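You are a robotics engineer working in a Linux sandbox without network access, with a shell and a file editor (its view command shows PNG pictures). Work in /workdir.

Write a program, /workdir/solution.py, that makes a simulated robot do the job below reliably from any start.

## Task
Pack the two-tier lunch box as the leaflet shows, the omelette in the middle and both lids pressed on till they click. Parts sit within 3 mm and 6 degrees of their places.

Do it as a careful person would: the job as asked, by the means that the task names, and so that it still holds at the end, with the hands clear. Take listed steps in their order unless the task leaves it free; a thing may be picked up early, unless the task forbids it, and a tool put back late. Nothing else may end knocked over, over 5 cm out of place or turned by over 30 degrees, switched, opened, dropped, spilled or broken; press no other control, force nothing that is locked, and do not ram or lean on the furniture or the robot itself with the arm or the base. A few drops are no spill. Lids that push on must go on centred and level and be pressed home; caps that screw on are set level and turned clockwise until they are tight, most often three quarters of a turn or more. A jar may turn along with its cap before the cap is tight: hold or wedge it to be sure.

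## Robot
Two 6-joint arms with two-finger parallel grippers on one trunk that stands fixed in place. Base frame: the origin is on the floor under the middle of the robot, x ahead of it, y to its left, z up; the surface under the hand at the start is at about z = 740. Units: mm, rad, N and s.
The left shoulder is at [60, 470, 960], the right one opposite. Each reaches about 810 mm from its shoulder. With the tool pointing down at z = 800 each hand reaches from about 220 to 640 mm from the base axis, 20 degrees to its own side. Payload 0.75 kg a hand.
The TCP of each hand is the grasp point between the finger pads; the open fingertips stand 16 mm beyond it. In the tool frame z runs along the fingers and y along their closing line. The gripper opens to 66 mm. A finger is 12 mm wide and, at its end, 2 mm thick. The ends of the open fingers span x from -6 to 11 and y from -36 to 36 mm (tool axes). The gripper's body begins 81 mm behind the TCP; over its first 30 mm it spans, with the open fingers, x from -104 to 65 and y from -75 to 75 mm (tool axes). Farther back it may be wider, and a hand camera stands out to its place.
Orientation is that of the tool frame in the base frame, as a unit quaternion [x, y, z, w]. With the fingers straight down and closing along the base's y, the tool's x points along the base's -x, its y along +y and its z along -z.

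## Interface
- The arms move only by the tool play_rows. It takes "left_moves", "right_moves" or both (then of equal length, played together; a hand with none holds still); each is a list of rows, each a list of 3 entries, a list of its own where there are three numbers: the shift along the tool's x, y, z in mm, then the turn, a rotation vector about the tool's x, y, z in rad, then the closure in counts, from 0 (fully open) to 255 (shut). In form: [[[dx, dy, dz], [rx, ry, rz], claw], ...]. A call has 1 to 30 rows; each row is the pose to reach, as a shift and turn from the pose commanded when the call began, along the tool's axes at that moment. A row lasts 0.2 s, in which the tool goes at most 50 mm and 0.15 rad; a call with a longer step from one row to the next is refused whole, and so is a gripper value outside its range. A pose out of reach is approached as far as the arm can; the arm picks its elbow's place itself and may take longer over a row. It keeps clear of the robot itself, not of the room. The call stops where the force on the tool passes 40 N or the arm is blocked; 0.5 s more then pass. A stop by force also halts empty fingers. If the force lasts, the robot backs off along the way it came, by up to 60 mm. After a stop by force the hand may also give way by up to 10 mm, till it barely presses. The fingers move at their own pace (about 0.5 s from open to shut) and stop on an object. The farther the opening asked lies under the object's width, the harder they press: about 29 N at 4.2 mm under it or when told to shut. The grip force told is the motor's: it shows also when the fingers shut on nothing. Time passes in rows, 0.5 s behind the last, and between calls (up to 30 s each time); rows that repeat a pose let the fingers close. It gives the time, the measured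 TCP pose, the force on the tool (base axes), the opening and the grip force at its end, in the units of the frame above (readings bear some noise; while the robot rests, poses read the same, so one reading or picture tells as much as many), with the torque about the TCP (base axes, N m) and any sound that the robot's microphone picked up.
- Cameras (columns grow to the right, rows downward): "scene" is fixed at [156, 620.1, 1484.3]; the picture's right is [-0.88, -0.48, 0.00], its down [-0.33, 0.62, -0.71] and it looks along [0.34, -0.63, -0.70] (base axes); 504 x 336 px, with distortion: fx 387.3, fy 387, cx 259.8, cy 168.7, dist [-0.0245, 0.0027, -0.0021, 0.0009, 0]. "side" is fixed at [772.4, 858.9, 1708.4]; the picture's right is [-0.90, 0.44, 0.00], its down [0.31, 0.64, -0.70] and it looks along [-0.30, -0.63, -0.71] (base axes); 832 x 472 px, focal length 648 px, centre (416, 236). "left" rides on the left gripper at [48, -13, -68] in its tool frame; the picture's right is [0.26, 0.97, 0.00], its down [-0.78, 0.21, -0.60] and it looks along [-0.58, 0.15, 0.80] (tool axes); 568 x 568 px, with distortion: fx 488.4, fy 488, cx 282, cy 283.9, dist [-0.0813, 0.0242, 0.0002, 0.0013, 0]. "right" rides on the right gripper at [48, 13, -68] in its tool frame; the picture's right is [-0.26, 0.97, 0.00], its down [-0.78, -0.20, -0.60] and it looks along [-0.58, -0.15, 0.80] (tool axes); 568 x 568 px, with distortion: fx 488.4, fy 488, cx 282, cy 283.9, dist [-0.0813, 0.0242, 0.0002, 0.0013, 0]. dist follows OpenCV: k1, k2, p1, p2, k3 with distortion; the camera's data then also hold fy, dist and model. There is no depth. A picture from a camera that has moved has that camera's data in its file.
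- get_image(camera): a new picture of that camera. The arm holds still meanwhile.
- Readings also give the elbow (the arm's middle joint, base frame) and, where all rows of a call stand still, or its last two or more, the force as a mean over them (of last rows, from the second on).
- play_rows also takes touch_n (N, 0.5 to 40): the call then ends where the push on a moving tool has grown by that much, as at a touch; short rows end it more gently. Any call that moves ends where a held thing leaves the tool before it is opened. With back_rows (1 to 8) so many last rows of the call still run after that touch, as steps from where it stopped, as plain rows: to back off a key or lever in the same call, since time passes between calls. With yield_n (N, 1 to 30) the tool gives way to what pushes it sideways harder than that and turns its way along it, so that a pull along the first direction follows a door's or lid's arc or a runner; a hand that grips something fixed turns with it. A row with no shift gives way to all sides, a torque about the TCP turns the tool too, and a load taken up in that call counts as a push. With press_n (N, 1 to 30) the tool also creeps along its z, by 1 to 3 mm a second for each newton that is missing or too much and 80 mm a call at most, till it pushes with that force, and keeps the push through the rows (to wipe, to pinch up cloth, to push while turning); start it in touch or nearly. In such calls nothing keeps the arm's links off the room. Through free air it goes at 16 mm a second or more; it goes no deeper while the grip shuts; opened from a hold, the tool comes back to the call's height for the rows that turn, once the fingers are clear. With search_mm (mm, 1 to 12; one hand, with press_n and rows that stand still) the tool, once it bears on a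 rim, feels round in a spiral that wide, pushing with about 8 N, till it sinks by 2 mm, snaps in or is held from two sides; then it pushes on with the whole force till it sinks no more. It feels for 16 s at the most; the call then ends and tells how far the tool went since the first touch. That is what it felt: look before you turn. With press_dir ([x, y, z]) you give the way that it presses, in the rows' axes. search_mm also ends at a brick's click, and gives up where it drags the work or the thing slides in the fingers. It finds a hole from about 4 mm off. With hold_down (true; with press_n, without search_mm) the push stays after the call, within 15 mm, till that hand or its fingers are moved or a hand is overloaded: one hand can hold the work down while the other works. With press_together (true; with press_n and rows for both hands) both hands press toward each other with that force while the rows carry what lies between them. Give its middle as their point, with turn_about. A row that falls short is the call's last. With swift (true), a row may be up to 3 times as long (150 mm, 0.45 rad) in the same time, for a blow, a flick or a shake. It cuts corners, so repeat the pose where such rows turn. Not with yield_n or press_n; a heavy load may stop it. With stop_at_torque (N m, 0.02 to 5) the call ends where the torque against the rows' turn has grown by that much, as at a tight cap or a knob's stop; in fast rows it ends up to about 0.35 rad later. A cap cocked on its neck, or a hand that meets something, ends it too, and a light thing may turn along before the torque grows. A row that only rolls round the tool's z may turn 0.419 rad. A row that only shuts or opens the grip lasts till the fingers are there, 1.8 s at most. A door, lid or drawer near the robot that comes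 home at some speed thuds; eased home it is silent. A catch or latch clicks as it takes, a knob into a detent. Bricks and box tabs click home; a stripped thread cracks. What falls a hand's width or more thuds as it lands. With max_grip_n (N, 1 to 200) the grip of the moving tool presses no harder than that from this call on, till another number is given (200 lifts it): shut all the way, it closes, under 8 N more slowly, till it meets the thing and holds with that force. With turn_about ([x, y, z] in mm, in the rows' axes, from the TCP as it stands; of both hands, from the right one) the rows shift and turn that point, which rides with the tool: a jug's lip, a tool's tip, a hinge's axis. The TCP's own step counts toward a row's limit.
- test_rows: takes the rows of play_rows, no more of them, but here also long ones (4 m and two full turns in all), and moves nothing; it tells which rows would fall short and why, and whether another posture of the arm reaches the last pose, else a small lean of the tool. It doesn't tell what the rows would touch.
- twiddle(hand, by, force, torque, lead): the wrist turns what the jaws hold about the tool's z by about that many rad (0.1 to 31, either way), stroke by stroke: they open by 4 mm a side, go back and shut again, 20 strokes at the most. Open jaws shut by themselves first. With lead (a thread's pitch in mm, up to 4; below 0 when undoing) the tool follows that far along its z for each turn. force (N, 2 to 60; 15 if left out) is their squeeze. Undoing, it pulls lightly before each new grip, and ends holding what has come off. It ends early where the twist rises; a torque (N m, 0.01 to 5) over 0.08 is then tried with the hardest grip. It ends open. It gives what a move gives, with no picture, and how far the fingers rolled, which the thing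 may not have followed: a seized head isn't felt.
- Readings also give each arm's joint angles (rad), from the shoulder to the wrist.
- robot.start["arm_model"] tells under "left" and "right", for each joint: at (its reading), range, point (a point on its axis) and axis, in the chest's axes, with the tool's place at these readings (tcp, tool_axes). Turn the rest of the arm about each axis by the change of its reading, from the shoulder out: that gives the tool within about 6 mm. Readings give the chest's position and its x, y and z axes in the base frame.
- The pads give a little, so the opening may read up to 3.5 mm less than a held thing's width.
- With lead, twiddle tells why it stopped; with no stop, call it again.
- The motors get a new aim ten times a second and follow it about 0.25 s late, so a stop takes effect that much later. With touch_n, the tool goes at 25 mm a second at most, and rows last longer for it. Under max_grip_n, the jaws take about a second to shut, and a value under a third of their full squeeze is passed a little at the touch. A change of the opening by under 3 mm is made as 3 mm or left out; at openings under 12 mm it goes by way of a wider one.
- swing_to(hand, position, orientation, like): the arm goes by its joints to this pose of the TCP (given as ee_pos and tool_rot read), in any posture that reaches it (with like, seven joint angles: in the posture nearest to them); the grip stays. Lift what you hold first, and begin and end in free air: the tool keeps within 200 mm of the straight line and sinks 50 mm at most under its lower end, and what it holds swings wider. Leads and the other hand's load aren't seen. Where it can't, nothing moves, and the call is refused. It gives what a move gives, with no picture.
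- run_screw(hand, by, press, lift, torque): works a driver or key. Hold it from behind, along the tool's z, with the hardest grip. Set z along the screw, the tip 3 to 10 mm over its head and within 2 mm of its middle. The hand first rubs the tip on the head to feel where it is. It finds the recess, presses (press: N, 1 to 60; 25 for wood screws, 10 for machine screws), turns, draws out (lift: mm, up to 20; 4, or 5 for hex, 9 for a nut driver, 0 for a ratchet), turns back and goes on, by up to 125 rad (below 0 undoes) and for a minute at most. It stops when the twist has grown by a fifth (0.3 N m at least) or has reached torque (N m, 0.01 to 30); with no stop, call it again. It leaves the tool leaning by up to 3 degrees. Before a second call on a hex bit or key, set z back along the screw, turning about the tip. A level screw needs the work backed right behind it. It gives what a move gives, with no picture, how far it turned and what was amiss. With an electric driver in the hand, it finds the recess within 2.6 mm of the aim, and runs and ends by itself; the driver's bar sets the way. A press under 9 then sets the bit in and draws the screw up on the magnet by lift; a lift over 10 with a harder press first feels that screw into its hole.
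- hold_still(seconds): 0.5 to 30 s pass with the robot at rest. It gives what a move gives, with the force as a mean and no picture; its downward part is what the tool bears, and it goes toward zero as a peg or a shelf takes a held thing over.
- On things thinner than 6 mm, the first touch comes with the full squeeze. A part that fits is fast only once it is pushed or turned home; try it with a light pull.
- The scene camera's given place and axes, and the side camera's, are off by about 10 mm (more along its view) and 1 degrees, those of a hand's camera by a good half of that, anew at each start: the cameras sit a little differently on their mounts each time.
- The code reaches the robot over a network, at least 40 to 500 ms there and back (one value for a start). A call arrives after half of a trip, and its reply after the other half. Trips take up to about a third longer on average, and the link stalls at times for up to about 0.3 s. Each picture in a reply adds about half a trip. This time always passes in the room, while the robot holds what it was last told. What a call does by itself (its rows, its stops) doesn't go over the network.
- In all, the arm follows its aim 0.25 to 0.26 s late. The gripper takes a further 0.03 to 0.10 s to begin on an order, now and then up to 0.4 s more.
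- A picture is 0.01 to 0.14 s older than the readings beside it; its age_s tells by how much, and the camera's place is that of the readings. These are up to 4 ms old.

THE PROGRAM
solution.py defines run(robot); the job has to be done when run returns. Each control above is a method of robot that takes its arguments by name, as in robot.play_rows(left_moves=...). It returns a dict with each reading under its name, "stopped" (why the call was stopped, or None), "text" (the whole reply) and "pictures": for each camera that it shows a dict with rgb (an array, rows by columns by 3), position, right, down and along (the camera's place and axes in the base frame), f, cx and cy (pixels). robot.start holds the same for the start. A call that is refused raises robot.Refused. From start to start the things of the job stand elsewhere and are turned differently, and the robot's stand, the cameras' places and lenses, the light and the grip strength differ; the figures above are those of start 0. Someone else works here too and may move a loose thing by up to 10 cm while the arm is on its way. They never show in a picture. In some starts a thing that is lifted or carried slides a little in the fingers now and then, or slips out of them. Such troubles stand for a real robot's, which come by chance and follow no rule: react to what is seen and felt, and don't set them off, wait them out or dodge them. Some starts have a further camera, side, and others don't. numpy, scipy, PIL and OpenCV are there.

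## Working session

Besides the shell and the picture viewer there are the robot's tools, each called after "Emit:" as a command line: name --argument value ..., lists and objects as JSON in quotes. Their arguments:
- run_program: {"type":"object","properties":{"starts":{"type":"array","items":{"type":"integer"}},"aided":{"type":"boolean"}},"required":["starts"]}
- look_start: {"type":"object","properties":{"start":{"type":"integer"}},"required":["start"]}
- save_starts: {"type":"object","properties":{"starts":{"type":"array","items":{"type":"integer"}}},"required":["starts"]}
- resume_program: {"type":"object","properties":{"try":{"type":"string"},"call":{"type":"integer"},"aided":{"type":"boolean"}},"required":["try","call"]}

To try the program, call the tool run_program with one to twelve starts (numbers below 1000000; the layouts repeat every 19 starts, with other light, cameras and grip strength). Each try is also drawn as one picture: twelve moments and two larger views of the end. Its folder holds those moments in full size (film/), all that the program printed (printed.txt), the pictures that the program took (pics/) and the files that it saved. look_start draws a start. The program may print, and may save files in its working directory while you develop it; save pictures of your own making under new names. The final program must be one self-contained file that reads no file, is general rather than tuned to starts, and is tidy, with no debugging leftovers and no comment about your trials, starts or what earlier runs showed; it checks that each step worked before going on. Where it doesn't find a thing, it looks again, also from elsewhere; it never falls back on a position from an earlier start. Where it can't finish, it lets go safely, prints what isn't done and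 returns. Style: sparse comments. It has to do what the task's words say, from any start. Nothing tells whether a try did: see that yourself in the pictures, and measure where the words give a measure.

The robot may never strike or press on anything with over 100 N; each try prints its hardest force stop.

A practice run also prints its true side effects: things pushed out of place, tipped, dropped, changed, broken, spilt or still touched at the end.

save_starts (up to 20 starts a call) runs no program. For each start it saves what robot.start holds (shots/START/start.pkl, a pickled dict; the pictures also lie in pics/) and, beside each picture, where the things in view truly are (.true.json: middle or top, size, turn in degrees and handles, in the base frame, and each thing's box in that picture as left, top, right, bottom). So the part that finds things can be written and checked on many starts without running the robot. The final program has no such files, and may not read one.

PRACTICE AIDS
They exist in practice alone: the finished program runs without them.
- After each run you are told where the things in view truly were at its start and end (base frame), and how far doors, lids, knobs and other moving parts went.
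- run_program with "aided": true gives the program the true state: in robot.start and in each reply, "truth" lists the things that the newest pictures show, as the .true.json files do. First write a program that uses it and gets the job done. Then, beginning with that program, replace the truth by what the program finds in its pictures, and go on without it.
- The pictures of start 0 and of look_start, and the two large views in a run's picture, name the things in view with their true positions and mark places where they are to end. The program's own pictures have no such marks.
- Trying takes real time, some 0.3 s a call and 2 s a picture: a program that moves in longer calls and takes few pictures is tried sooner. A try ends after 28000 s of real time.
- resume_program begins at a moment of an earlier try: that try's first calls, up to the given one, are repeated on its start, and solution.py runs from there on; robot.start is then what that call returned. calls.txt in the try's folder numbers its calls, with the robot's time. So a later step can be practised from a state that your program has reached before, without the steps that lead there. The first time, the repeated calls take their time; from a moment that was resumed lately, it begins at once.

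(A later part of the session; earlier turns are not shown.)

```bash
cd /workdir; ls; wc -l src/*.py; cat mk.sh; cat edit.py
```

```text
__pycache__
an1.py
an2.py
an3.py
an4.py
an5.py
bundle.py
calls.py
camfit.pkl
camfit.py
camfit.txt
camfit0.pkl
cmd.py
crop.py
desync.py
dev.py
dims.pkl
drops.py
edge.pkl
edit.py
ekf.pkl
ev.sh
evc.sh
ff3.py
finger.pkl
fingerfit.py
fingerfit2.py
kinfit.py
kinfit2.py
kinfit3.py
layouts.py
mk.sh
mont.py
old
ov0.py
pics
replay.py
runs
shots
solution.py
spot_19.pkl
spot_24.pkl
src
start0
summ.py
t_cnt.py
t_col.py
t_drift.py
t_edge.py
t_edge2.py
t_ekf.py
t_elbow.py
t_find.py
t_fric.py
t_grain.py
t_hunt.py
t_in.py
t_lie.py
t_lie2.py
t_mount.py
t_plan.py
t_plan2.py
t_ribs.py
t_ring.py
t_show.py
t_snap.py
t_spot.py
t_spot2.py
t_top.py
t_wall.py
v
zoom.py
  198 src/arm.py
  119 src/belief.py
   19 src/chaos.py
   45 src/dbg.py
   40 src/exp1.py
   23 src/exp2.py
   13 src/exp3.py
   74 src/exp4.py
   23 src/exp5.py
   12 src/exp6.py
   11 src/exp7.py
   25 src/exph.py
  450 src/job.py
  101 src/kin.py
  112 src/parts.py
  160 src/plan.py
   97 src/spot.py
  255 src/vis.py
  172 src/world.py
 1949 total
cd /workdir; cat src/kin.py src/vis.py src/parts.py src/spot.py src/belief.py src/arm.py src/world.py src/plan.py src/job.py "$@" > solution.py; python -m py_compile solution.py
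def sub(f,a,b):
    f='/workdir/src/'+f+'.py'; s=open(f).read(); assert s.count(a)==1,(f,s.count(a),a); open(f,'w').write(s.replace(a,b))
def between(f,a,b,new):
    f='/workdir/src/'+f+'.py'; s=open(f).read(); assert s.count(a)==1,(f,s.count(a),a); i=s.index(a); j=s.index(b,i+1) if b else len(s); open(f,'w').write(s[:i]+new+s[j:])
```

```bash
cd /workdir; sed -n 1,420p src/job.py
```

```text
Seat = namedtuple("Seat", "parent height entry clear play")
SEATS = {"inner": Seat("rice", 36, 6, 6, 2.8), "upper": Seat("inner", 10, 8, 8, 2.8), "divider": Seat("upper", 4, 28, 28, 2.8),
         "lid": Seat("upper", 25, 7, 24, 2.8), **{cup: Seat("upper", 4, 28, 41, 2.4) for cup in CUPS}}
POCKET_SEAT = Seat("rack", RACK_FLOOR, 12, 12, 6)
LID_FACES = {"inner": 10, "lid": 28}
STEPS = (("inner", 0), ("upper", 0), ("divider1", SLOT), ("divider2", -SLOT),
         ("bean", 2 * SLOT), ("omelette", 0), ("tomato", -2 * SLOT), ("lid", 0))
ALOFT = pose([360, 0, TABLE + 150])
SURVEY = ((380, 280, 0.35), (570, 320, -0.1), (560, 90, 0.6), (360, 60, 0.9))


class Packer(World):
    def __init__(self, robot):
        super().__init__(robot)
        self.seated, self.heard = set(), 0

    def clicks(self):
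        return sum(arm.clicks for arm in self.arms)

    def floor(self, arm):
        """The height that the hand and its load keep on the way, to pass over all else."""
        top = max([T[2, 3] + b.size[2] for b, T in self.scene().items() if b.mover() is not arm.held] + [TABLE + 51])
        return top + (22 if arm.held else 50)

    def park(self, arm):
        T = pose([420 if arm.held else 300, -340 * SIGN[arm.side], 990], down(0.3 * SIGN[arm.side]))
        if np.linalg.norm(arm.at()[:3, 3] - T[:3, 3]) > 40:
            arm.travel(T, self.floor(arm))

    def aim(self, arm, point, yaw, pitch, away):
        """A hand pose from which the camera looks at a point; it leans as far as the reach demands."""
        turns = [down(yaw * SIGN[arm.side], lean) for lean in np.arange(pitch, 0.55, 0.05)]
        poses = [pose(point - R @ (arm.mount[:3, 2] * away + arm.mount[:3, 3]), R) for R in turns]
        return arm.above(min(poses, key=lambda T: max(arm.span(T), 590)), self.floor(arm) - 15)

    def scan(self, arm, point, yaw, away, roots):
        self.park(arm.mate)
        arm.claw = 0.0
        arm.travel(self.aim(arm, np.array([*point[:2], TABLE]), yaw, -0.25, away), TABLE + 160)
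        shot = arm.shoot()
        for root in roots:
            if not root.askew() and (root.doubts < 2 or self.riders(root)):
                self.locate(arm, shot, root)
        self.table.add(shot, arm.camera())
        debug_look(self, arm, shot, {}, ())  #D
        return View(shot, arm.camera(), self.blockers(arm, None, self.scene()))

    def roots(self):
        return [b for b in self.things.values() if b.parent is None]

    def missing(self):
        return [b for b in self.roots() if not b.known()]

    def survey(self, turn, roots):
        return [self.scan(arm, [x, -SIGN[arm.side] * y], yaw + turn, 400, roots())
                for arm, (x, y, yaw) in itertools.product(self.arms, SURVEY) if roots() and not arm.held]

    def seek(self, root):
        """Looks round a thing's last place, also for neighbours that it may have shoved."""
        place, views = root.at()[:3, 3], []
        near = [b for b in self.roots() if np.linalg.norm(b.at()[:3, 3] - place) < 250]
        for other in near:
            other.merit = min(other.merit, 0.5)
        for arm in sorted(self.arms, key=lambda a: np.linalg.norm(a.shoulder - place)):
            outward = np.arctan2(*(place - arm.shoulder)[1::-1]) * SIGN[arm.side]
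            for swing, ahead in ((-0.3, 40), (0.5, -20), (-1.0, 80)):
                if not root.known() and not arm.held:
                    views.append(self.scan(arm, place + [ahead, 0, 0], outward + swing, 360, near))
        self.hunt(root, views, 250)

    def find(self):
        """Looks for what is missing: round its last place, then all over the table."""
        for root in self.missing():
            if root.at()[0, 3] > 150:
                self.seek(root)
        views = self.survey(0.5, self.missing) + self.survey(-0.4, self.missing)
        for root in self.missing():
            self.hunt(root, views, np.inf)
        if self.missing():
            raise Trouble("can't find the " + ", ".join(b.name for b in self.missing()))

    def lose(self, body):
        body.mover().forget()
        body.mover().doubts += 1
        raise Trouble(f"the {body.name} isn't where it was")

    def expect(self, arm, body):
        if not self.look(arm, body)[0]:
            self.lose(body)

    def watch(self, arm, point, busy):
        """Brings the idle hand to where it sees a point from the side, clear of the other hand at the pose busy."""
        taken = np.vstack([apply(raised(busy, h), hand_points(66)) for h in range(0, 250, 40)])[::3]
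        for away in range(300, 460, 15):
            T = self.aim(arm, point, 1.4, 0.28, away)
            if np.linalg.norm(apply(T, hand_points(66))[::3, None] - taken, axis=2).min() > 55:
                break
        arm.claw = 0.0
        arm.travel(T, self.floor(arm))

    def approach(self, arm, body, grasp, opening):
        """Brings the hand to just over a thing, looking at it on the way."""
        planned = body.at()
        back, depth = (-grasp[:3, 2], 31) if body.tips else (UP, body.size[2] - apply(grasp, TIP)[2])
        over = lambda h: body.at() @ pose(back * (depth + h)) @ grasp
        self.park(arm.mate)
        arm.claw = claw_for(opening)
        arm.travel(over(70), self.floor(arm))
        for height, pace in ((14, 10), (7, 6)):
            self.expect(arm, body)
            if np.abs(misfit(body, planned)).max() > 20:
                raise Trouble(f"the {body.name} has been moved")
            arm.line(over(height), pace)
        arm.settle(over(7), sideways=1.2, height=2.5)

    def pick(self, arm, body, grasp):
        hold = HOLDS[body.kind]
        arm.failed.append(body.at() @ grasp)
        self.approach(arm, body, grasp, hold.opening)
        arm.line(body.at() @ grasp, 6)
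        state(arm, 'down', body.at() @ grasp)  #D
        if arm.tip()[2] > apply(body.at() @ grasp, TIP)[2] + 7:
            raise Trouble(f"the fingers met something at the {body.name}")
        arm.settle(body.at() @ grasp, sideways=1.2, height=1.0, tries=4)
        arm.grip(0, max_grip_n=hold.force)
        state(arm, 'gripped', body.at() @ grasp)  #D
        if abs(arm.opening - hold.width + 0.5) > min(hold.width / 2, 3):
            arm.grip(hold.opening)
            self.lose(body)
        arm.failed.pop()
        self.take(arm, body)
        arm.line(raised(arm.at(), 22), 8, STILL)
        self.check_hold(arm)

    def take(self, arm, body):
        """From now on the thing rides with the hand, squared up and centred by the jaws."""
        if body.parent is None or body.parent.kind == "rack":
            body.home = body.parent, body.local()
        inside = pose(-TIP) @ inv(arm.at()) @ body.at()
        across = inside[:3, np.abs(inside[1, :3]).argmax()]
        inside = pose(TIP, rotmat(np.cross(across * np.sign(across[1]), [0, 1, 0]))) @ inside
        inside[1, 3] = 0
        self.nudge(body.mover())
        body.put(arm, inside, spread(1.2, 0.5, 1.2, 1.2, 2.5, 1), spread(2, 0.3, 3, 0.7, 4, 0.7), inv(inside) @ pose(TIP))
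        arm.held, body.merit, body.doubts = body, 1.0, 0
        self.seated.discard(body)

    def nudge(self, body):
        if body.parent is None:
            self.belief.loosen(body.index, planar(1, 0.7))

    def check_hold(self, arm):
        """Whether the hand's camera shows what it holds; None where it is hidden."""
        body = arm.held
        if arm.opening < 0.3 * HOLDS[body.kind].width:
            raise Trouble(f"the {body.name} has slipped out")
        self.belief.loosen(body.index, body.slack * 0.1)
        seen, = self.look(arm, body)
        if seen is False:
            self.belief.loosen(body.index, body.slack)
        log('   in hand', fmt(body.local()), apply(inv(body.local()), TIP))  #D
        return seen

    def let_go(self, arm, parent):
        body, T = arm.held, arm.held.at()
        arm.grip(release(body))
        arm.held = None
        if parent:
            self.nudge(parent.mover())
            body.put(parent, inv(parent.at()) @ T, spread(1, 1, 1.5, 1.5, 1, 1))
        else:
            body.lay(T, 2, 2)
        arm.line(raised(arm.at(), body.size[2] + T[2, 3] - arm.tip()[2] + 12), 6, STILL)
        arm.line(raised(arm.at(), 60))

    def set_down(self, arm, goal):
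        body = arm.held
        hand = lambda h: raised(goal, h) @ inv(body.local())
        arm.travel(hand(25), self.floor(arm))
        self.check_hold(arm) or self.check_hold(arm)
        arm.settle(hand(6), sideways=2, height=2)
        arm.line(hand(-3), 4, STILL)
        log('   down', misfit(body, goal).round(1).tolist())  #D
        arm.ease()
        if bottom(body, body.at()) > bottom(body, goal) + 7:
            raise Trouble(f"something is in the way of the {body.name}")
        self.let_go(arm, None)
        if body.tips:
            body.forget()
            self.find()
        else:
            self.expect(arm, body)

    def inspect(self, arm, parent):
        """Both cameras look at the held thing and at what it goes into."""
        body, own = arm.held, self.check_hold(arm)
        there, seen = self.look(arm.mate, parent.mover(), body)
        if not there:
            self.lose(parent)
        if False in (own, seen) and True not in (own, seen):
            raise Trouble(f"the {body.name} can't be seen in the hand")

    def lower(self, arm, goal, entry):
        """Lowers what the hand holds step by step, till it is down or gets caught."""
        body = arm.held
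        hand = lambda h: raised(goal, h) @ inv(body.local())
        behind = lambda h: misfit(body, goal)[:, 2].mean() > max(h, 0) + 3
        for height in np.linspace(entry - 5, -2 if body.kind in CUPS else -4, int(entry / 10) + 2):
            arm.line(hand(height), 4, STILL)
            if behind(height):
                arm.line(hand(height), 4, STILL)
            state(arm, f'lower {height:.0f} {misfit(body, goal).round(1).tolist()}', hand(0))  #D
            if behind(height):
                break
            if body.kind in CUPS and 0 < height < 6:
                arm.settle(hand(3), sideways=0.8, height=2.5, tries=3)
        arm.ease()
        state(arm, 'eased', hand(0))  #D

    def centre(self, arm, goal):
        """Sets a cup down anew, aiming against its last slide, till it stands in the middle of its place."""
        body, aim = arm.held, goal
        for attempt in range(5):
            off = misfit(body, goal).mean(0) * [1, 1, 0]
            log('   centre', attempt, misfit(body, goal).mean(0))  #D
            if np.linalg.norm(off) < 1.1 + 0.15 * attempt:
                return
            aim = aim @ pose(-0.4 * off)
            arm.settle(raised(aim, 3) @ inv(body.local()), sideways=0.7, height=1.5, tries=4)
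            arm.line(raised(aim, -1.5) @ inv(body.local()), 4, STILL)
            arm.ease()

    def insert(self, arm, parent, place, seat):
        """Lowers what the hand holds to a place in its parent's frame, and lets go once it sits there."""
        body, goal = arm.held, lambda: parent.at() @ place
        hand = lambda h: raised(goal(), h) @ inv(body.local())
        self.park(arm.mate)
        arm.travel(hand(seat.clear + 25), self.floor(arm))
        self.watch(arm.mate, apply(goal(), 10 * UP), hand(0))
        for attempt in range(4):
            self.inspect(arm, parent)
            log('   gaps', misfit(body, goal()).round(1).tolist())  #D
            if seat.clear > seat.entry:
                arm.settle(hand(seat.clear + 6), sideways=1.2, height=2.5)
            arm.line(hand(seat.entry + 8), 6)
            self.inspect(arm, parent)
            log('   gaps', misfit(body, goal()).round(1).tolist())  #D
            arm.settle(hand(seat.entry + 3.5), apply(body.local(), corners(body)), 0.7, 1.8)
            self.lower(arm, goal(), seat.entry)
            self.nudge(parent.mover())
            self.inspect(arm, parent)
            log('   gaps end', attempt, misfit(body, goal()).round(1).tolist())  #D
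            if misfit(body, goal())[:, 2].max() < 3.5:
                if body.kind in CUPS:
                    self.centre(arm, goal())
                self.let_go(arm, parent)
                return self.confirm(body, place, seat)
            arm.line(hand(seat.clear + 20), 8, STILL)
        raise Trouble(f"the {body.name} doesn't go in")

    def confirm(self, body, place, seat):
        """Checks with both cameras that a thing sits in its place."""
        seen = [self.look(arm, body, body.mover())[0] for arm in self.arms]
        gaps = misfit(body, body.parent.at() @ place)
        log('   placed', body.name, seen, fmt(inv(place) @ body.local()))  #D
        if not any(seen) or gaps[:, 2].max() > 3.8 or np.linalg.norm(gaps[:, :2].mean(0)) > seat.play:
            self.seated.discard(body)
            self.belief.loosen(body.index, spread(2, 2, 2, 3, 2, 2))
            raise Trouble(f"the {body.name} doesn't sit right")
        if seat is not POCKET_SEAT:
            body.put(body.parent, place, spread(0.4, 0.4, 0.4, 0.2, 0.1, 0.2) if body.size[0] > 100 else spread(1.2, 0.8, 0.3, 1, 1, 1.5))

    def press(self, body):
        """Presses on a lid with shut fingers till it clicks."""
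        arm = min(self.arms, key=lambda a: a.tip()[2] + np.linalg.norm(a.tip() - body.at()[:3, 3]))
        place = pose([0, 0, SEATS[body.kind].height], rz(np.pi * np.round(heading(body.local()) / np.pi)))
        yaw = heading(arm.at()) + np.pi
        for x in (0, 45, -45):
            over = lambda h: pose(apply(body.at(), np.array([x, 0, LID_FACES[body.kind] + h])), down(yaw)) @ pose(-TIP)
            arm.travel(over(50), arm.lowest(over(50)))
            self.expect(arm, body)
            arm.grip(0, max_grip_n=200)
            arm.settle(over(6), sideways=1.2, height=2)
            arm.line(over(-2), 4, STILL)
            for force in range(5, 36, 5):
                if force <= 20 or self.clicks() == self.heard:
                    arm.line(over(-2), 4, -force * UP)
                    state(arm, f'press {force}', over(0))  #D
            arm.line(over(0), 4, STILL)
            arm.line(over(50), 10, STILL)
            arm.grip(66)
            self.nudge(body.mover())
            if self.clicks() > self.heard:
                break
        self.belief.loosen(body.index, spread(0.5, 0.5, 1.5, 1, 0.7, 0.5))
        self.confirm(body, place, SEATS[body.kind])
        if self.clicks() == self.heard:
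            raise Trouble(f"the {body.name} doesn't click")

    def tow(self, body, move):
        """Draws a thing over the table with the fingertips."""
        log('tow', body.name, move.arm.side, move.cost, fmt(move.grasp), fmt(body.at()), fmt(move.goal))  #D
        arm, push = move.arm, -5 * UP * smooth(body)
        self.approach(arm, body, move.grasp, TOW_OPENING)
        arm.line(raised(body.at() @ move.grasp, -2 * push.any()), 4, push)
        state(arm, 'tow', body.at() @ move.grasp)  #D
        arm.line(raised(move.goal @ move.grasp, -2 * push.any()), 6, push)
        state(arm, 'towed', move.goal @ move.grasp)  #D
        arm.line(raised(arm.at(), 30), 6, STILL)
        body.lay(move.goal, 10, 10)
        body.forget()
        self.find()

    def apart(self, body):
        """The scene without what rides on a thing."""
        return {b: T for b, T in self.scene().items() if b is body or b.mover() is not body}

    def fetch(self, body, goal, lean=20):
        """Picks a thing up so that it can be set down at goal, by way of a nearer spot if need be."""
        for _ in range(5):
            scene, goals = self.apart(body), aims(body, body.at(), goal)
            move = route(picks(self.arms, body, scene, lean), body, goals, scene)
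            if not move and self.put_aside(body, goal, {}):
                continue
            move = move or route(picks(self.arms, body, scene, 40), body, goals, scene)
            if move:
                log('fetch', body.name, move.arm.side, move.cost, fmt(move.grasp))  #D
                self.pick(move.arm, body, move.grasp)
                return move
            move = body.parent is None and tows(self.arms, body, scene, self.table.edges())
            self.tow(body, move) if move else self.clear_way(body)
        raise Trouble(f"no way to bring the {body.name}")

    def put_aside(self, body, goal, keep_free):
        move = stage(self.arms, body, goal, self.apart(body), self.table.edges(), keep_free)
        if move:
            log('aside', body.name, move.arm.side, move.cost, fmt(move.grasp), fmt(move.goal))  #D
            self.pick(move.arm, body, move.grasp)
            self.set_down(move.arm, move.goal)
        return move

    def clear_way(self, body):
        """Puts aside the nearest neighbour that hems a thing in."""
        T = body.at()
        ahead = pose([*90 * unit(SHOULDERS[beyond(T, 0).argmin()] - T[:2, 3]), 0]) @ T
        scene = {b: P for b, P in self.apart(body).items() if b.parent is None and b is not body and b.kind not in FIXED + ("rice",)}
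        gaps = room(body, np.array([T, ahead]), scene, self.table.edges()).min(0)
        for gap, other in sorted(zip(gaps, scene), key=lambda pair: pair[0]):
            if gap < 40 and self.put_aside(other, raised(self.things["rice"].at(), 50), {Body(Belief(), body.name): ahead}):
                return
        raise Trouble(f"the {body.name} can't be reached")

    def make_room(self):
        """Has the box stand free, where both hands can work on it."""
        rice, fixed = self.things["rice"], {b for b in self.things.values() if b.kind in FIXED}
        while True:
            scene = {b: T for b, T in self.scene().items() if b.parent is None}
            site, blockers = choose_site(rice, scene, fixed, self.table.edges(), 400 if self.seated else 60)
            log('site', self.table.edges(), site is not None and fmt(site), [b.name for b in blockers])  #D
            spare = rice.at() if site is None else site
            stuck = [b for b in blockers if not self.put_aside(b, raised(spare, 50), {Body(Belief(), "rice"): spare})]
            if not stuck:
                break
            fixed.update(stuck)
        if site is not None:
            move = self.fetch(rice, site, 40)
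            self.set_down(move.arm, move.goal)

    def tidy(self):
        """Stands whatever has fallen askew upright on the table again, the topmost first."""
        for _ in range(8):
            body = max((b for b in self.roots() if b.askew()), key=lambda b: b.at()[2, 3], default=None)
            if body is None:
                return
            if not body.perched():
                move = self.fetch(body, ALOFT)
                self.set_down(move.arm, move.goal)
            elif not self.put_aside(body, ALOFT, {}):
                self.clear_way(body)
        raise Trouble("something won't stand upright")

    def pack(self, body, x):
        seat = SEATS[body.kind]
        parent = self.things[seat.parent]
        if body not in self.seated:
            self.tidy()
            self.make_room()
            planned, self.heard = parent.at(), self.clicks()
            move = self.fetch(body, planned @ pose([x, 0, seat.height]))
            self.insert(move.arm, parent, inv(planned) @ move.goal, seat)
            self.seated.add(body)
        if body.kind in LID_FACES:
            self.press(body)

    def recover(self):
        """Gets the hands clear and empty, and finds whatever has gone astray."""
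        for arm in self.arms:
            body = arm.held
            arm.send([arm.command] * 3)
            if body and arm.opening < 0.3 * HOLDS[body.kind].width:
                body.lay(body.at(), 10, 10)
                body.forget()
                arm.held = None
            if arm.lowest(arm.at()) < self.floor(arm) - 30:
                arm.line(raised(arm.at(), 45), 8, STILL)
        self.find()
        for arm in self.arms:
            if arm.held:
                parent, place = arm.held.home
                self.park(arm.mate)
                self.insert(arm, parent, place, POCKET_SEAT) if parent else self.set_down(arm, place)

    def retire(self, arm):
        """Lets go of whatever the hand still holds, as low over its old place as it will go, and clears the table."""
        if arm.held:
            parent, place = arm.held.home
            goal = parent.at() @ place if parent else place
            arm.travel(raised(goal, 35) @ inv(arm.held.local()), self.floor(arm))
```

```bash
cd /workdir; sed -n 420,460p src/job.py; cat src/arm.py; cat src/kin.py
```

```text
            arm.travel(raised(goal, 35) @ inv(arm.held.local()), self.floor(arm))
            self.lower(arm, goal, 30)
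            self.let_go(arm, None)
        self.park(arm)

    def persist(self, step, *args):
        for attempt in range(9):
            try:
                if attempt:
                    self.recover()
                step(*args)
                return True
            except Trouble as trouble:
                print(f"Trouble: {trouble}.")
                log('TROUBLE', trouble)  #D
        return False

    def work(self):
        """Packs the box and returns the parts that aren't in it."""
        left = list(STEPS)
        if self.persist(self.survey, 0.0, self.roots) and self.persist(self.find):
            while left and self.persist(self.pack, self.things[left[0][0]], left[0][1]):
                left.pop(0)
        for arm in self.arms:
            self.persist(self.retire, arm)
        return [name for name, _ in left]


def run(robot):
    left = Packer(robot).work()
    print("Not packed: " + ", ".join(left) + "." if left else "The lunch box is packed.")


FRICTION = np.array([5.0, 13, 7, 2.5, 1, 4.5]) * 1e-3
LEARNING = np.array([0.4, 0.5, 0.35, 0.4, 0.3, 0.4])
STIFFNESS = np.array([43.0, 265, 227, 78, 37, 10]) * 1e3
LOW, HIGH = np.array([-3.0, -1.75, 0.12, -1.3, 0.25, -2.9]), np.array([3.0, 1.19, 2.7, 1.3, 2.1, 2.9])
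ENDS = np.array([[-3.03, -1.8, CRANK + 0.05, -3.03, -1.8, -3.03], [3.03, 1.21, 3.08, 3.03, 2.18, 3.03]])
REACH, STRETCH = 595.0, 601.0
STILL = np.zeros(3)


class Trouble(Exception):
    pass


def claw_for(opening):
    return float(np.interp(opening, [0, 13.9, 25.1, 45, 66], [255, 200, 160, 80, 0]))


def raised(T, height):
    return pose([0, 0, height]) @ T


class Arm:
    def __init__(self, robot, belief, side):
        self.robot, self.belief, self.side, self.claw, self.clicks, self.failed = robot, belief, side, 0.0, 0, []
        self.index, self.play = belief.grow(ARM_ERRORS), belief.grow(ARM_PLAY)
        self.shoulder = np.array([60.0, -470 * SIGN[side], 960])
        self.read(robot.start)
        self.command, self.bias, self.last_seen = self.reading, np.array([0, 8, -3, 0, 5, 0]) * 1e-3, self.reading
        shot = Shot(robot.start["pictures"][side])
        self.mount, self.mount_score, self.held, self.mate = inv(self.reading) @ shot.given, 0.6, None, None
        self.find_mount(shot)

    def read(self, reply):
        get = lambda key: np.array(reply[f"{self.side}_{key}"], float)
        self.reading = pose(get("ee_pos"), Rot.from_quat(get("tool_rot")).as_matrix())
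        self.q, self.opening, self.force = np.delete(get("joint angles"), 2), float(get("grip_width")), get("contact_force")
        self.rest = inv(fk(self.side, self.q)) @ self.reading

    def chain(self):
        return list(self.index) + list(self.play)

    def frames(self, x):
        """The hidden errors: joint offsets, and misplacements before and after the arm."""
        x = self.belief.x if x is None else x
        e = x[self.index]
        return e[:6], pose(self.shoulder) @ twist(e[6:12]) @ pose(-self.shoulder), twist(e[12:] + x[self.play])

    def at(self, x=None):
        offsets, before, after = self.frames(x)
        return before @ fk(self.side, self.q + offsets) @ self.rest @ after

    def camera(self, x=None):
        return self.at(x) @ self.mount

    def tip(self):
        return apply(self.at(), TIP)

    def span(self, T):
        """The distance from the shoulder to the wrist, for one pose or many."""
        wrist = T[..., :3, 3] - HAND * T[..., :3, 2]
        return np.linalg.norm(wrist - apply(self.frames(None)[1], self.shoulder), axis=-1)

    def within(self, T):
        """T, drawn toward the shoulder as far as the reach demands."""
        inward = unit((self.shoulder - T[:3, 3]) * [1, 1, 0])
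        while self.span(T) > STRETCH and (self.shoulder - T[:3, 3]) @ inward > 200:
            T = pose(inward) @ T
        return T

    def joints(self, T):
        """The joint readings at which the hand truly is at T, or None."""
        offsets, before, after = self.frames(None)
        q = ik(self.side, inv(before) @ T @ inv(after))
        return None if q is None else q - offsets

    def reaches(self, T):
        q = self.joints(T)
        return q is not None and bool((q > LOW).all() and (q < HIGH).all()) and self.span(T) < STRETCH + 1

    def send(self, targets, claws=None, **options):
        """Plays poses given as they would read, in as many calls as it takes."""
        claws = claws or [self.claw] * len(targets)
        for k in range(0, len(targets), 30):
            steps = [untwist(inv(self.command) @ T) for T in targets[k:k + 30]]
            rows = [[d[:3].tolist(), d[3:].tolist(), c] for d, c in zip(steps, claws[k:])]
            reply = self.robot.play_rows(**{self.side + "_moves": rows}, **options)
            self.read(reply)
            self.mate.read(reply)
            self.command, self.claw = targets[k + len(rows) - 1], rows[-1][2]
            self.clicks += any(line.startswith("heard") and ("snap" in line or "click" in line) for line in reply["text"].split("\n"))
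            if reply["stopped"] or "out of reach" in reply["text"]:
                self.command = self.reading
                raise Trouble(f"the {self.side} arm: {reply['stopped'] or 'a pose is out of reach'}")

    def follow(self, path, pace, push=None):
        """Runs through joint readings at pace mm a row, leading each joint by its friction, and ends with a push in N."""
        rows, q, last = [], self.q, self.command
        for goal in path:
            lead = FRICTION * np.clip((goal - q) / 0.0015, -1, 1) - self.bias
            if push is not None:
                lead += self.give(goal, push)
            d = untwist(inv(fk(self.side, q)) @ fk(self.side, goal))
            n = int(max(np.linalg.norm(d[:3]) / pace, np.abs(goal - q).max() / 0.1, np.linalg.norm(d[3:]) / 0.1)) + 1
            for k in range(0 if pace < 10 else 1, n + 1):
                T = fk(self.side, np.clip(q + (goal - q) * k / n + lead, *ENDS))
                d = untwist(inv(last) @ T)
                m = int(max(np.linalg.norm(d[:3]) / (48 if push is None else 3), np.linalg.norm(d[3:]) / 0.14)) + 1
                rows += [last @ twist(d * (j + 1) / m) for j in range(m)]
                last = T
            q = goal
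        self.send(rows + [last])
        if pace < 10 and push is None:
            self.bias += LEARNING * np.clip(self.q - q, -0.015, 0.015)

    def give(self, q, push):
        """How far the soft joints have to be led for the fingertips to push with this force."""
        tips = np.array([apply(fk(self.side, q + d), TIP) for d in np.vstack([np.zeros(6), np.eye(6) * 1e-4])])
        return (tips[1:] - tips[0]) @ push * 1e4 / STIFFNESS

    def line(self, T, pace=20.0, push=None):
        """Moves the hand straight to T."""
        here = self.at()
        d = untwist(inv(here) @ T)
        n = int(np.linalg.norm(d[:3]) / 20) + 1
        path = [self.joints(self.within(here @ twist(d * (k + 1) / n))) for k in range(n)]
        if any(q is None for q in path):
            raise Trouble("a pose is out of reach")
        self.follow(path, pace, push)

    def ease(self):
        """Stops pushing, so that the hand doesn't lurch when it lets go."""
        q, tip = self.q, self.tip()
        self.follow([q], 4, STILL)
        if np.linalg.norm(self.tip() - tip) > 1.5:
            self.bias += np.clip(self.q - q, -0.008, 0.008)
            self.follow([q], 4, STILL)

    def lowest(self, T):
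        """The height of the lowest point of the hand at T and of what it holds."""
        hand = apply(T, np.reshape(hand_corners(self.opening), (-1, 3)))[:, 2].min()
        return min(hand, bottom(self.held, T @ self.held.local())) if self.held else hand

    def above(self, T, floor):
        return self.within(raised(T, max(0, floor - self.lowest(T))))

    def travel(self, T, floor):
        """Goes to T by way of a height at which the hand and its load stay above floor."""
        lift = lambda P: self.above(P, floor)
        if self.lowest(self.at()) < floor - 8:
            self.line(lift(self.at()))
        goal = self.joints(lift(T))
        if goal is None:
            raise Trouble("a pose is out of reach")
        offsets, before, after = self.frames(None)
        path = np.linspace(self.q, goal, int(np.abs(goal - self.q).max() / 0.3) + 2)[1:]
        self.follow([self.joints(lift(before @ fk(self.side, q + offsets) @ after)) for q in path], 25 if self.held else 40)
        if self.lowest(T) < floor - 1:
            self.line(T)

    def settle(self, T, points=(TIP,), sideways=0.7, height=1.5, tries=8):
        """Corrects until the given points of the hand's frame are near their places at T."""
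        T = self.within(T)
        for k in range(tries + 1):
            miss = apply(self.at(), np.array(points)) - apply(T, np.array(points))
            slack = 1 + 0.1 * k
            if np.linalg.norm(miss[:, :2], axis=1).max() < sideways * slack and np.abs(miss[:, 2]).max() < height * slack:
                break
            if k < tries:
                self.line(T, 6.0)
        log('    settle', k, miss.round(1).tolist())  #D
        if np.abs(miss).max() > 8:
            raise Trouble(f"the {self.side} hand doesn't get to its place")

    def grip(self, opening, **options):
        self.send([self.command] * 2, [claw_for(opening)] * 2, **options)

    def shoot(self):
        shot = Shot(self.robot.get_image(camera=self.side)["pictures"][self.side])
        d = untwist(inv(self.last_seen) @ self.reading)
        keep = 0.9 * np.exp(-np.linalg.norm(d[:3]) / 200 - np.linalg.norm(d[3:]))
        self.belief.loosen(self.play, ARM_PLAY * np.sqrt(1 - keep ** 2), keep)
        self.last_seen = self.reading
        if self.mount_score < 0.85 and self.opening > 65 and self.tip()[2] > TABLE + 200:
            self.find_mount(shot)
        hide_fingers(shot, self.mount, self.opening)
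        return shot

    def find_mount(self, shot):
        """Finds where the camera truly sits from the fingers in its picture."""
        given = inv(self.reading) @ shot.given
        turn = np.eye(6)
        turn[:3, 3:] = np.cross(np.eye(3), given[:3, 3])
        cov = turn @ np.diag(spread(6, 6, 6, 0.5, 0.5, 0.5) ** 2) @ turn.T
        match = search(shot, inv(given), cov, fingers(self.opening), keep=6)
        if match.score > self.mount_score:
            self.mount, self.mount_score = inv(match.pose), match.score
import itertools
from collections import namedtuple
from types import SimpleNamespace

import numpy as np
import cv2
from scipy.spatial import ConvexHull
from scipy.spatial.transform import Rotation as Rot

SIGN = {"left": -1.0, "right": 1.0}
FLANGE = np.array([[0.0, 0, 1], [0, 1, 0], [-1, 0, 0]])
UPPER, CRANK, FORE, HAND = np.hypot(300.0, 60.0), np.arctan2(60.0, 300.0), 300.0, 199.75


def rx(a):
    c, s = np.cos(a), np.sin(a)
    return np.array([[1, 0, 0], [0, c, -s], [0, s, c]])


def ry(a):
    c, s = np.cos(a), np.sin(a)
    return np.array([[c, 0, s], [0, 1, 0], [-s, 0, c]])


def rz(a):
    c, s = np.cos(a), np.sin(a)
    return np.array([[c, -s, 0], [s, c, 0], [0, 0, 1]])


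def pose(p=(0, 0, 0), R=None):
    T = np.eye(4)
    T[:3, 3] = p
    if R is not None:
        T[:3, :3] = R
    return T


def inv(T):
    return pose(-T[:3, :3].T @ T[:3, 3], T[:3, :3].T)


def rotvec(R):
    return Rot.from_matrix(R).as_rotvec()


def rotmat(w):
    return Rot.from_rotvec(w).as_matrix()


def twist(d):
    return pose(d[:3], rotmat(d[3:]))


def untwist(T):
    return np.r_[T[:3, 3], rotvec(T[:3, :3])]


def heading(T):
    return np.arctan2(T[1, 0], T[0, 0])


def unit(v):
    return v / np.linalg.norm(v, axis=-1, keepdims=True)


def apply(T, P):
    return P @ T[:3, :3].T + T[:3, 3]


def spread(*values):
    """Three lengths in mm and three angles in degrees, as mm and radians."""
    return np.r_[values[:3], np.radians(values[3:])]


def fk(h, q):
    s = SIGN[h]
    R = rz(s * q[0]) @ ry(q[1])
    p = np.array([60.0, -470 * s, 960]) + R @ [60, 0, 300]
    R = R @ ry(q[2] - np.pi / 2)
    p = p + R[:, 0] * FORE
    R = R @ rx(s * q[3]) @ ry(q[4]) @ rx(s * q[5])
    return pose(p + R[:, 0] * HAND, R @ FLANGE)


def ik(h, T):
    s = SIGN[h]
    w = T[:3, 3] - HAND * T[:3, 2] - [60.0, -470 * s, 960]
    r, d = np.hypot(w[0], w[1]), np.linalg.norm(w)
    c = (d * d - UPPER ** 2 - FORE ** 2) / (2 * UPPER * FORE)
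    if abs(c) > 1:
        return None
    bend, az = np.arccos(c), np.arctan2(w[1], w[0])
    rise = np.arctan2(w[2], r) + np.arctan2(FORE * np.sin(bend), UPPER + FORE * c)
    q1, q2 = np.pi / 2 - CRANK - rise, bend + CRANK
    M = (rz(az) @ ry(q1 + q2 - np.pi / 2)).T @ T[:3, :3] @ FLANGE.T
    return np.array([s * az, q1, q2, s * np.arctan2(M[1, 0], -M[2, 0]), np.arccos(np.clip(M[0, 0], -1, 1)),
                     s * np.arctan2(M[0, 1], M[0, 2])])


def down(yaw, pitch=0.0, roll=0.0):
    return rz(yaw) @ ry(-pitch) @ rx(roll) @ np.diag([-1.0, 1, -1])
```

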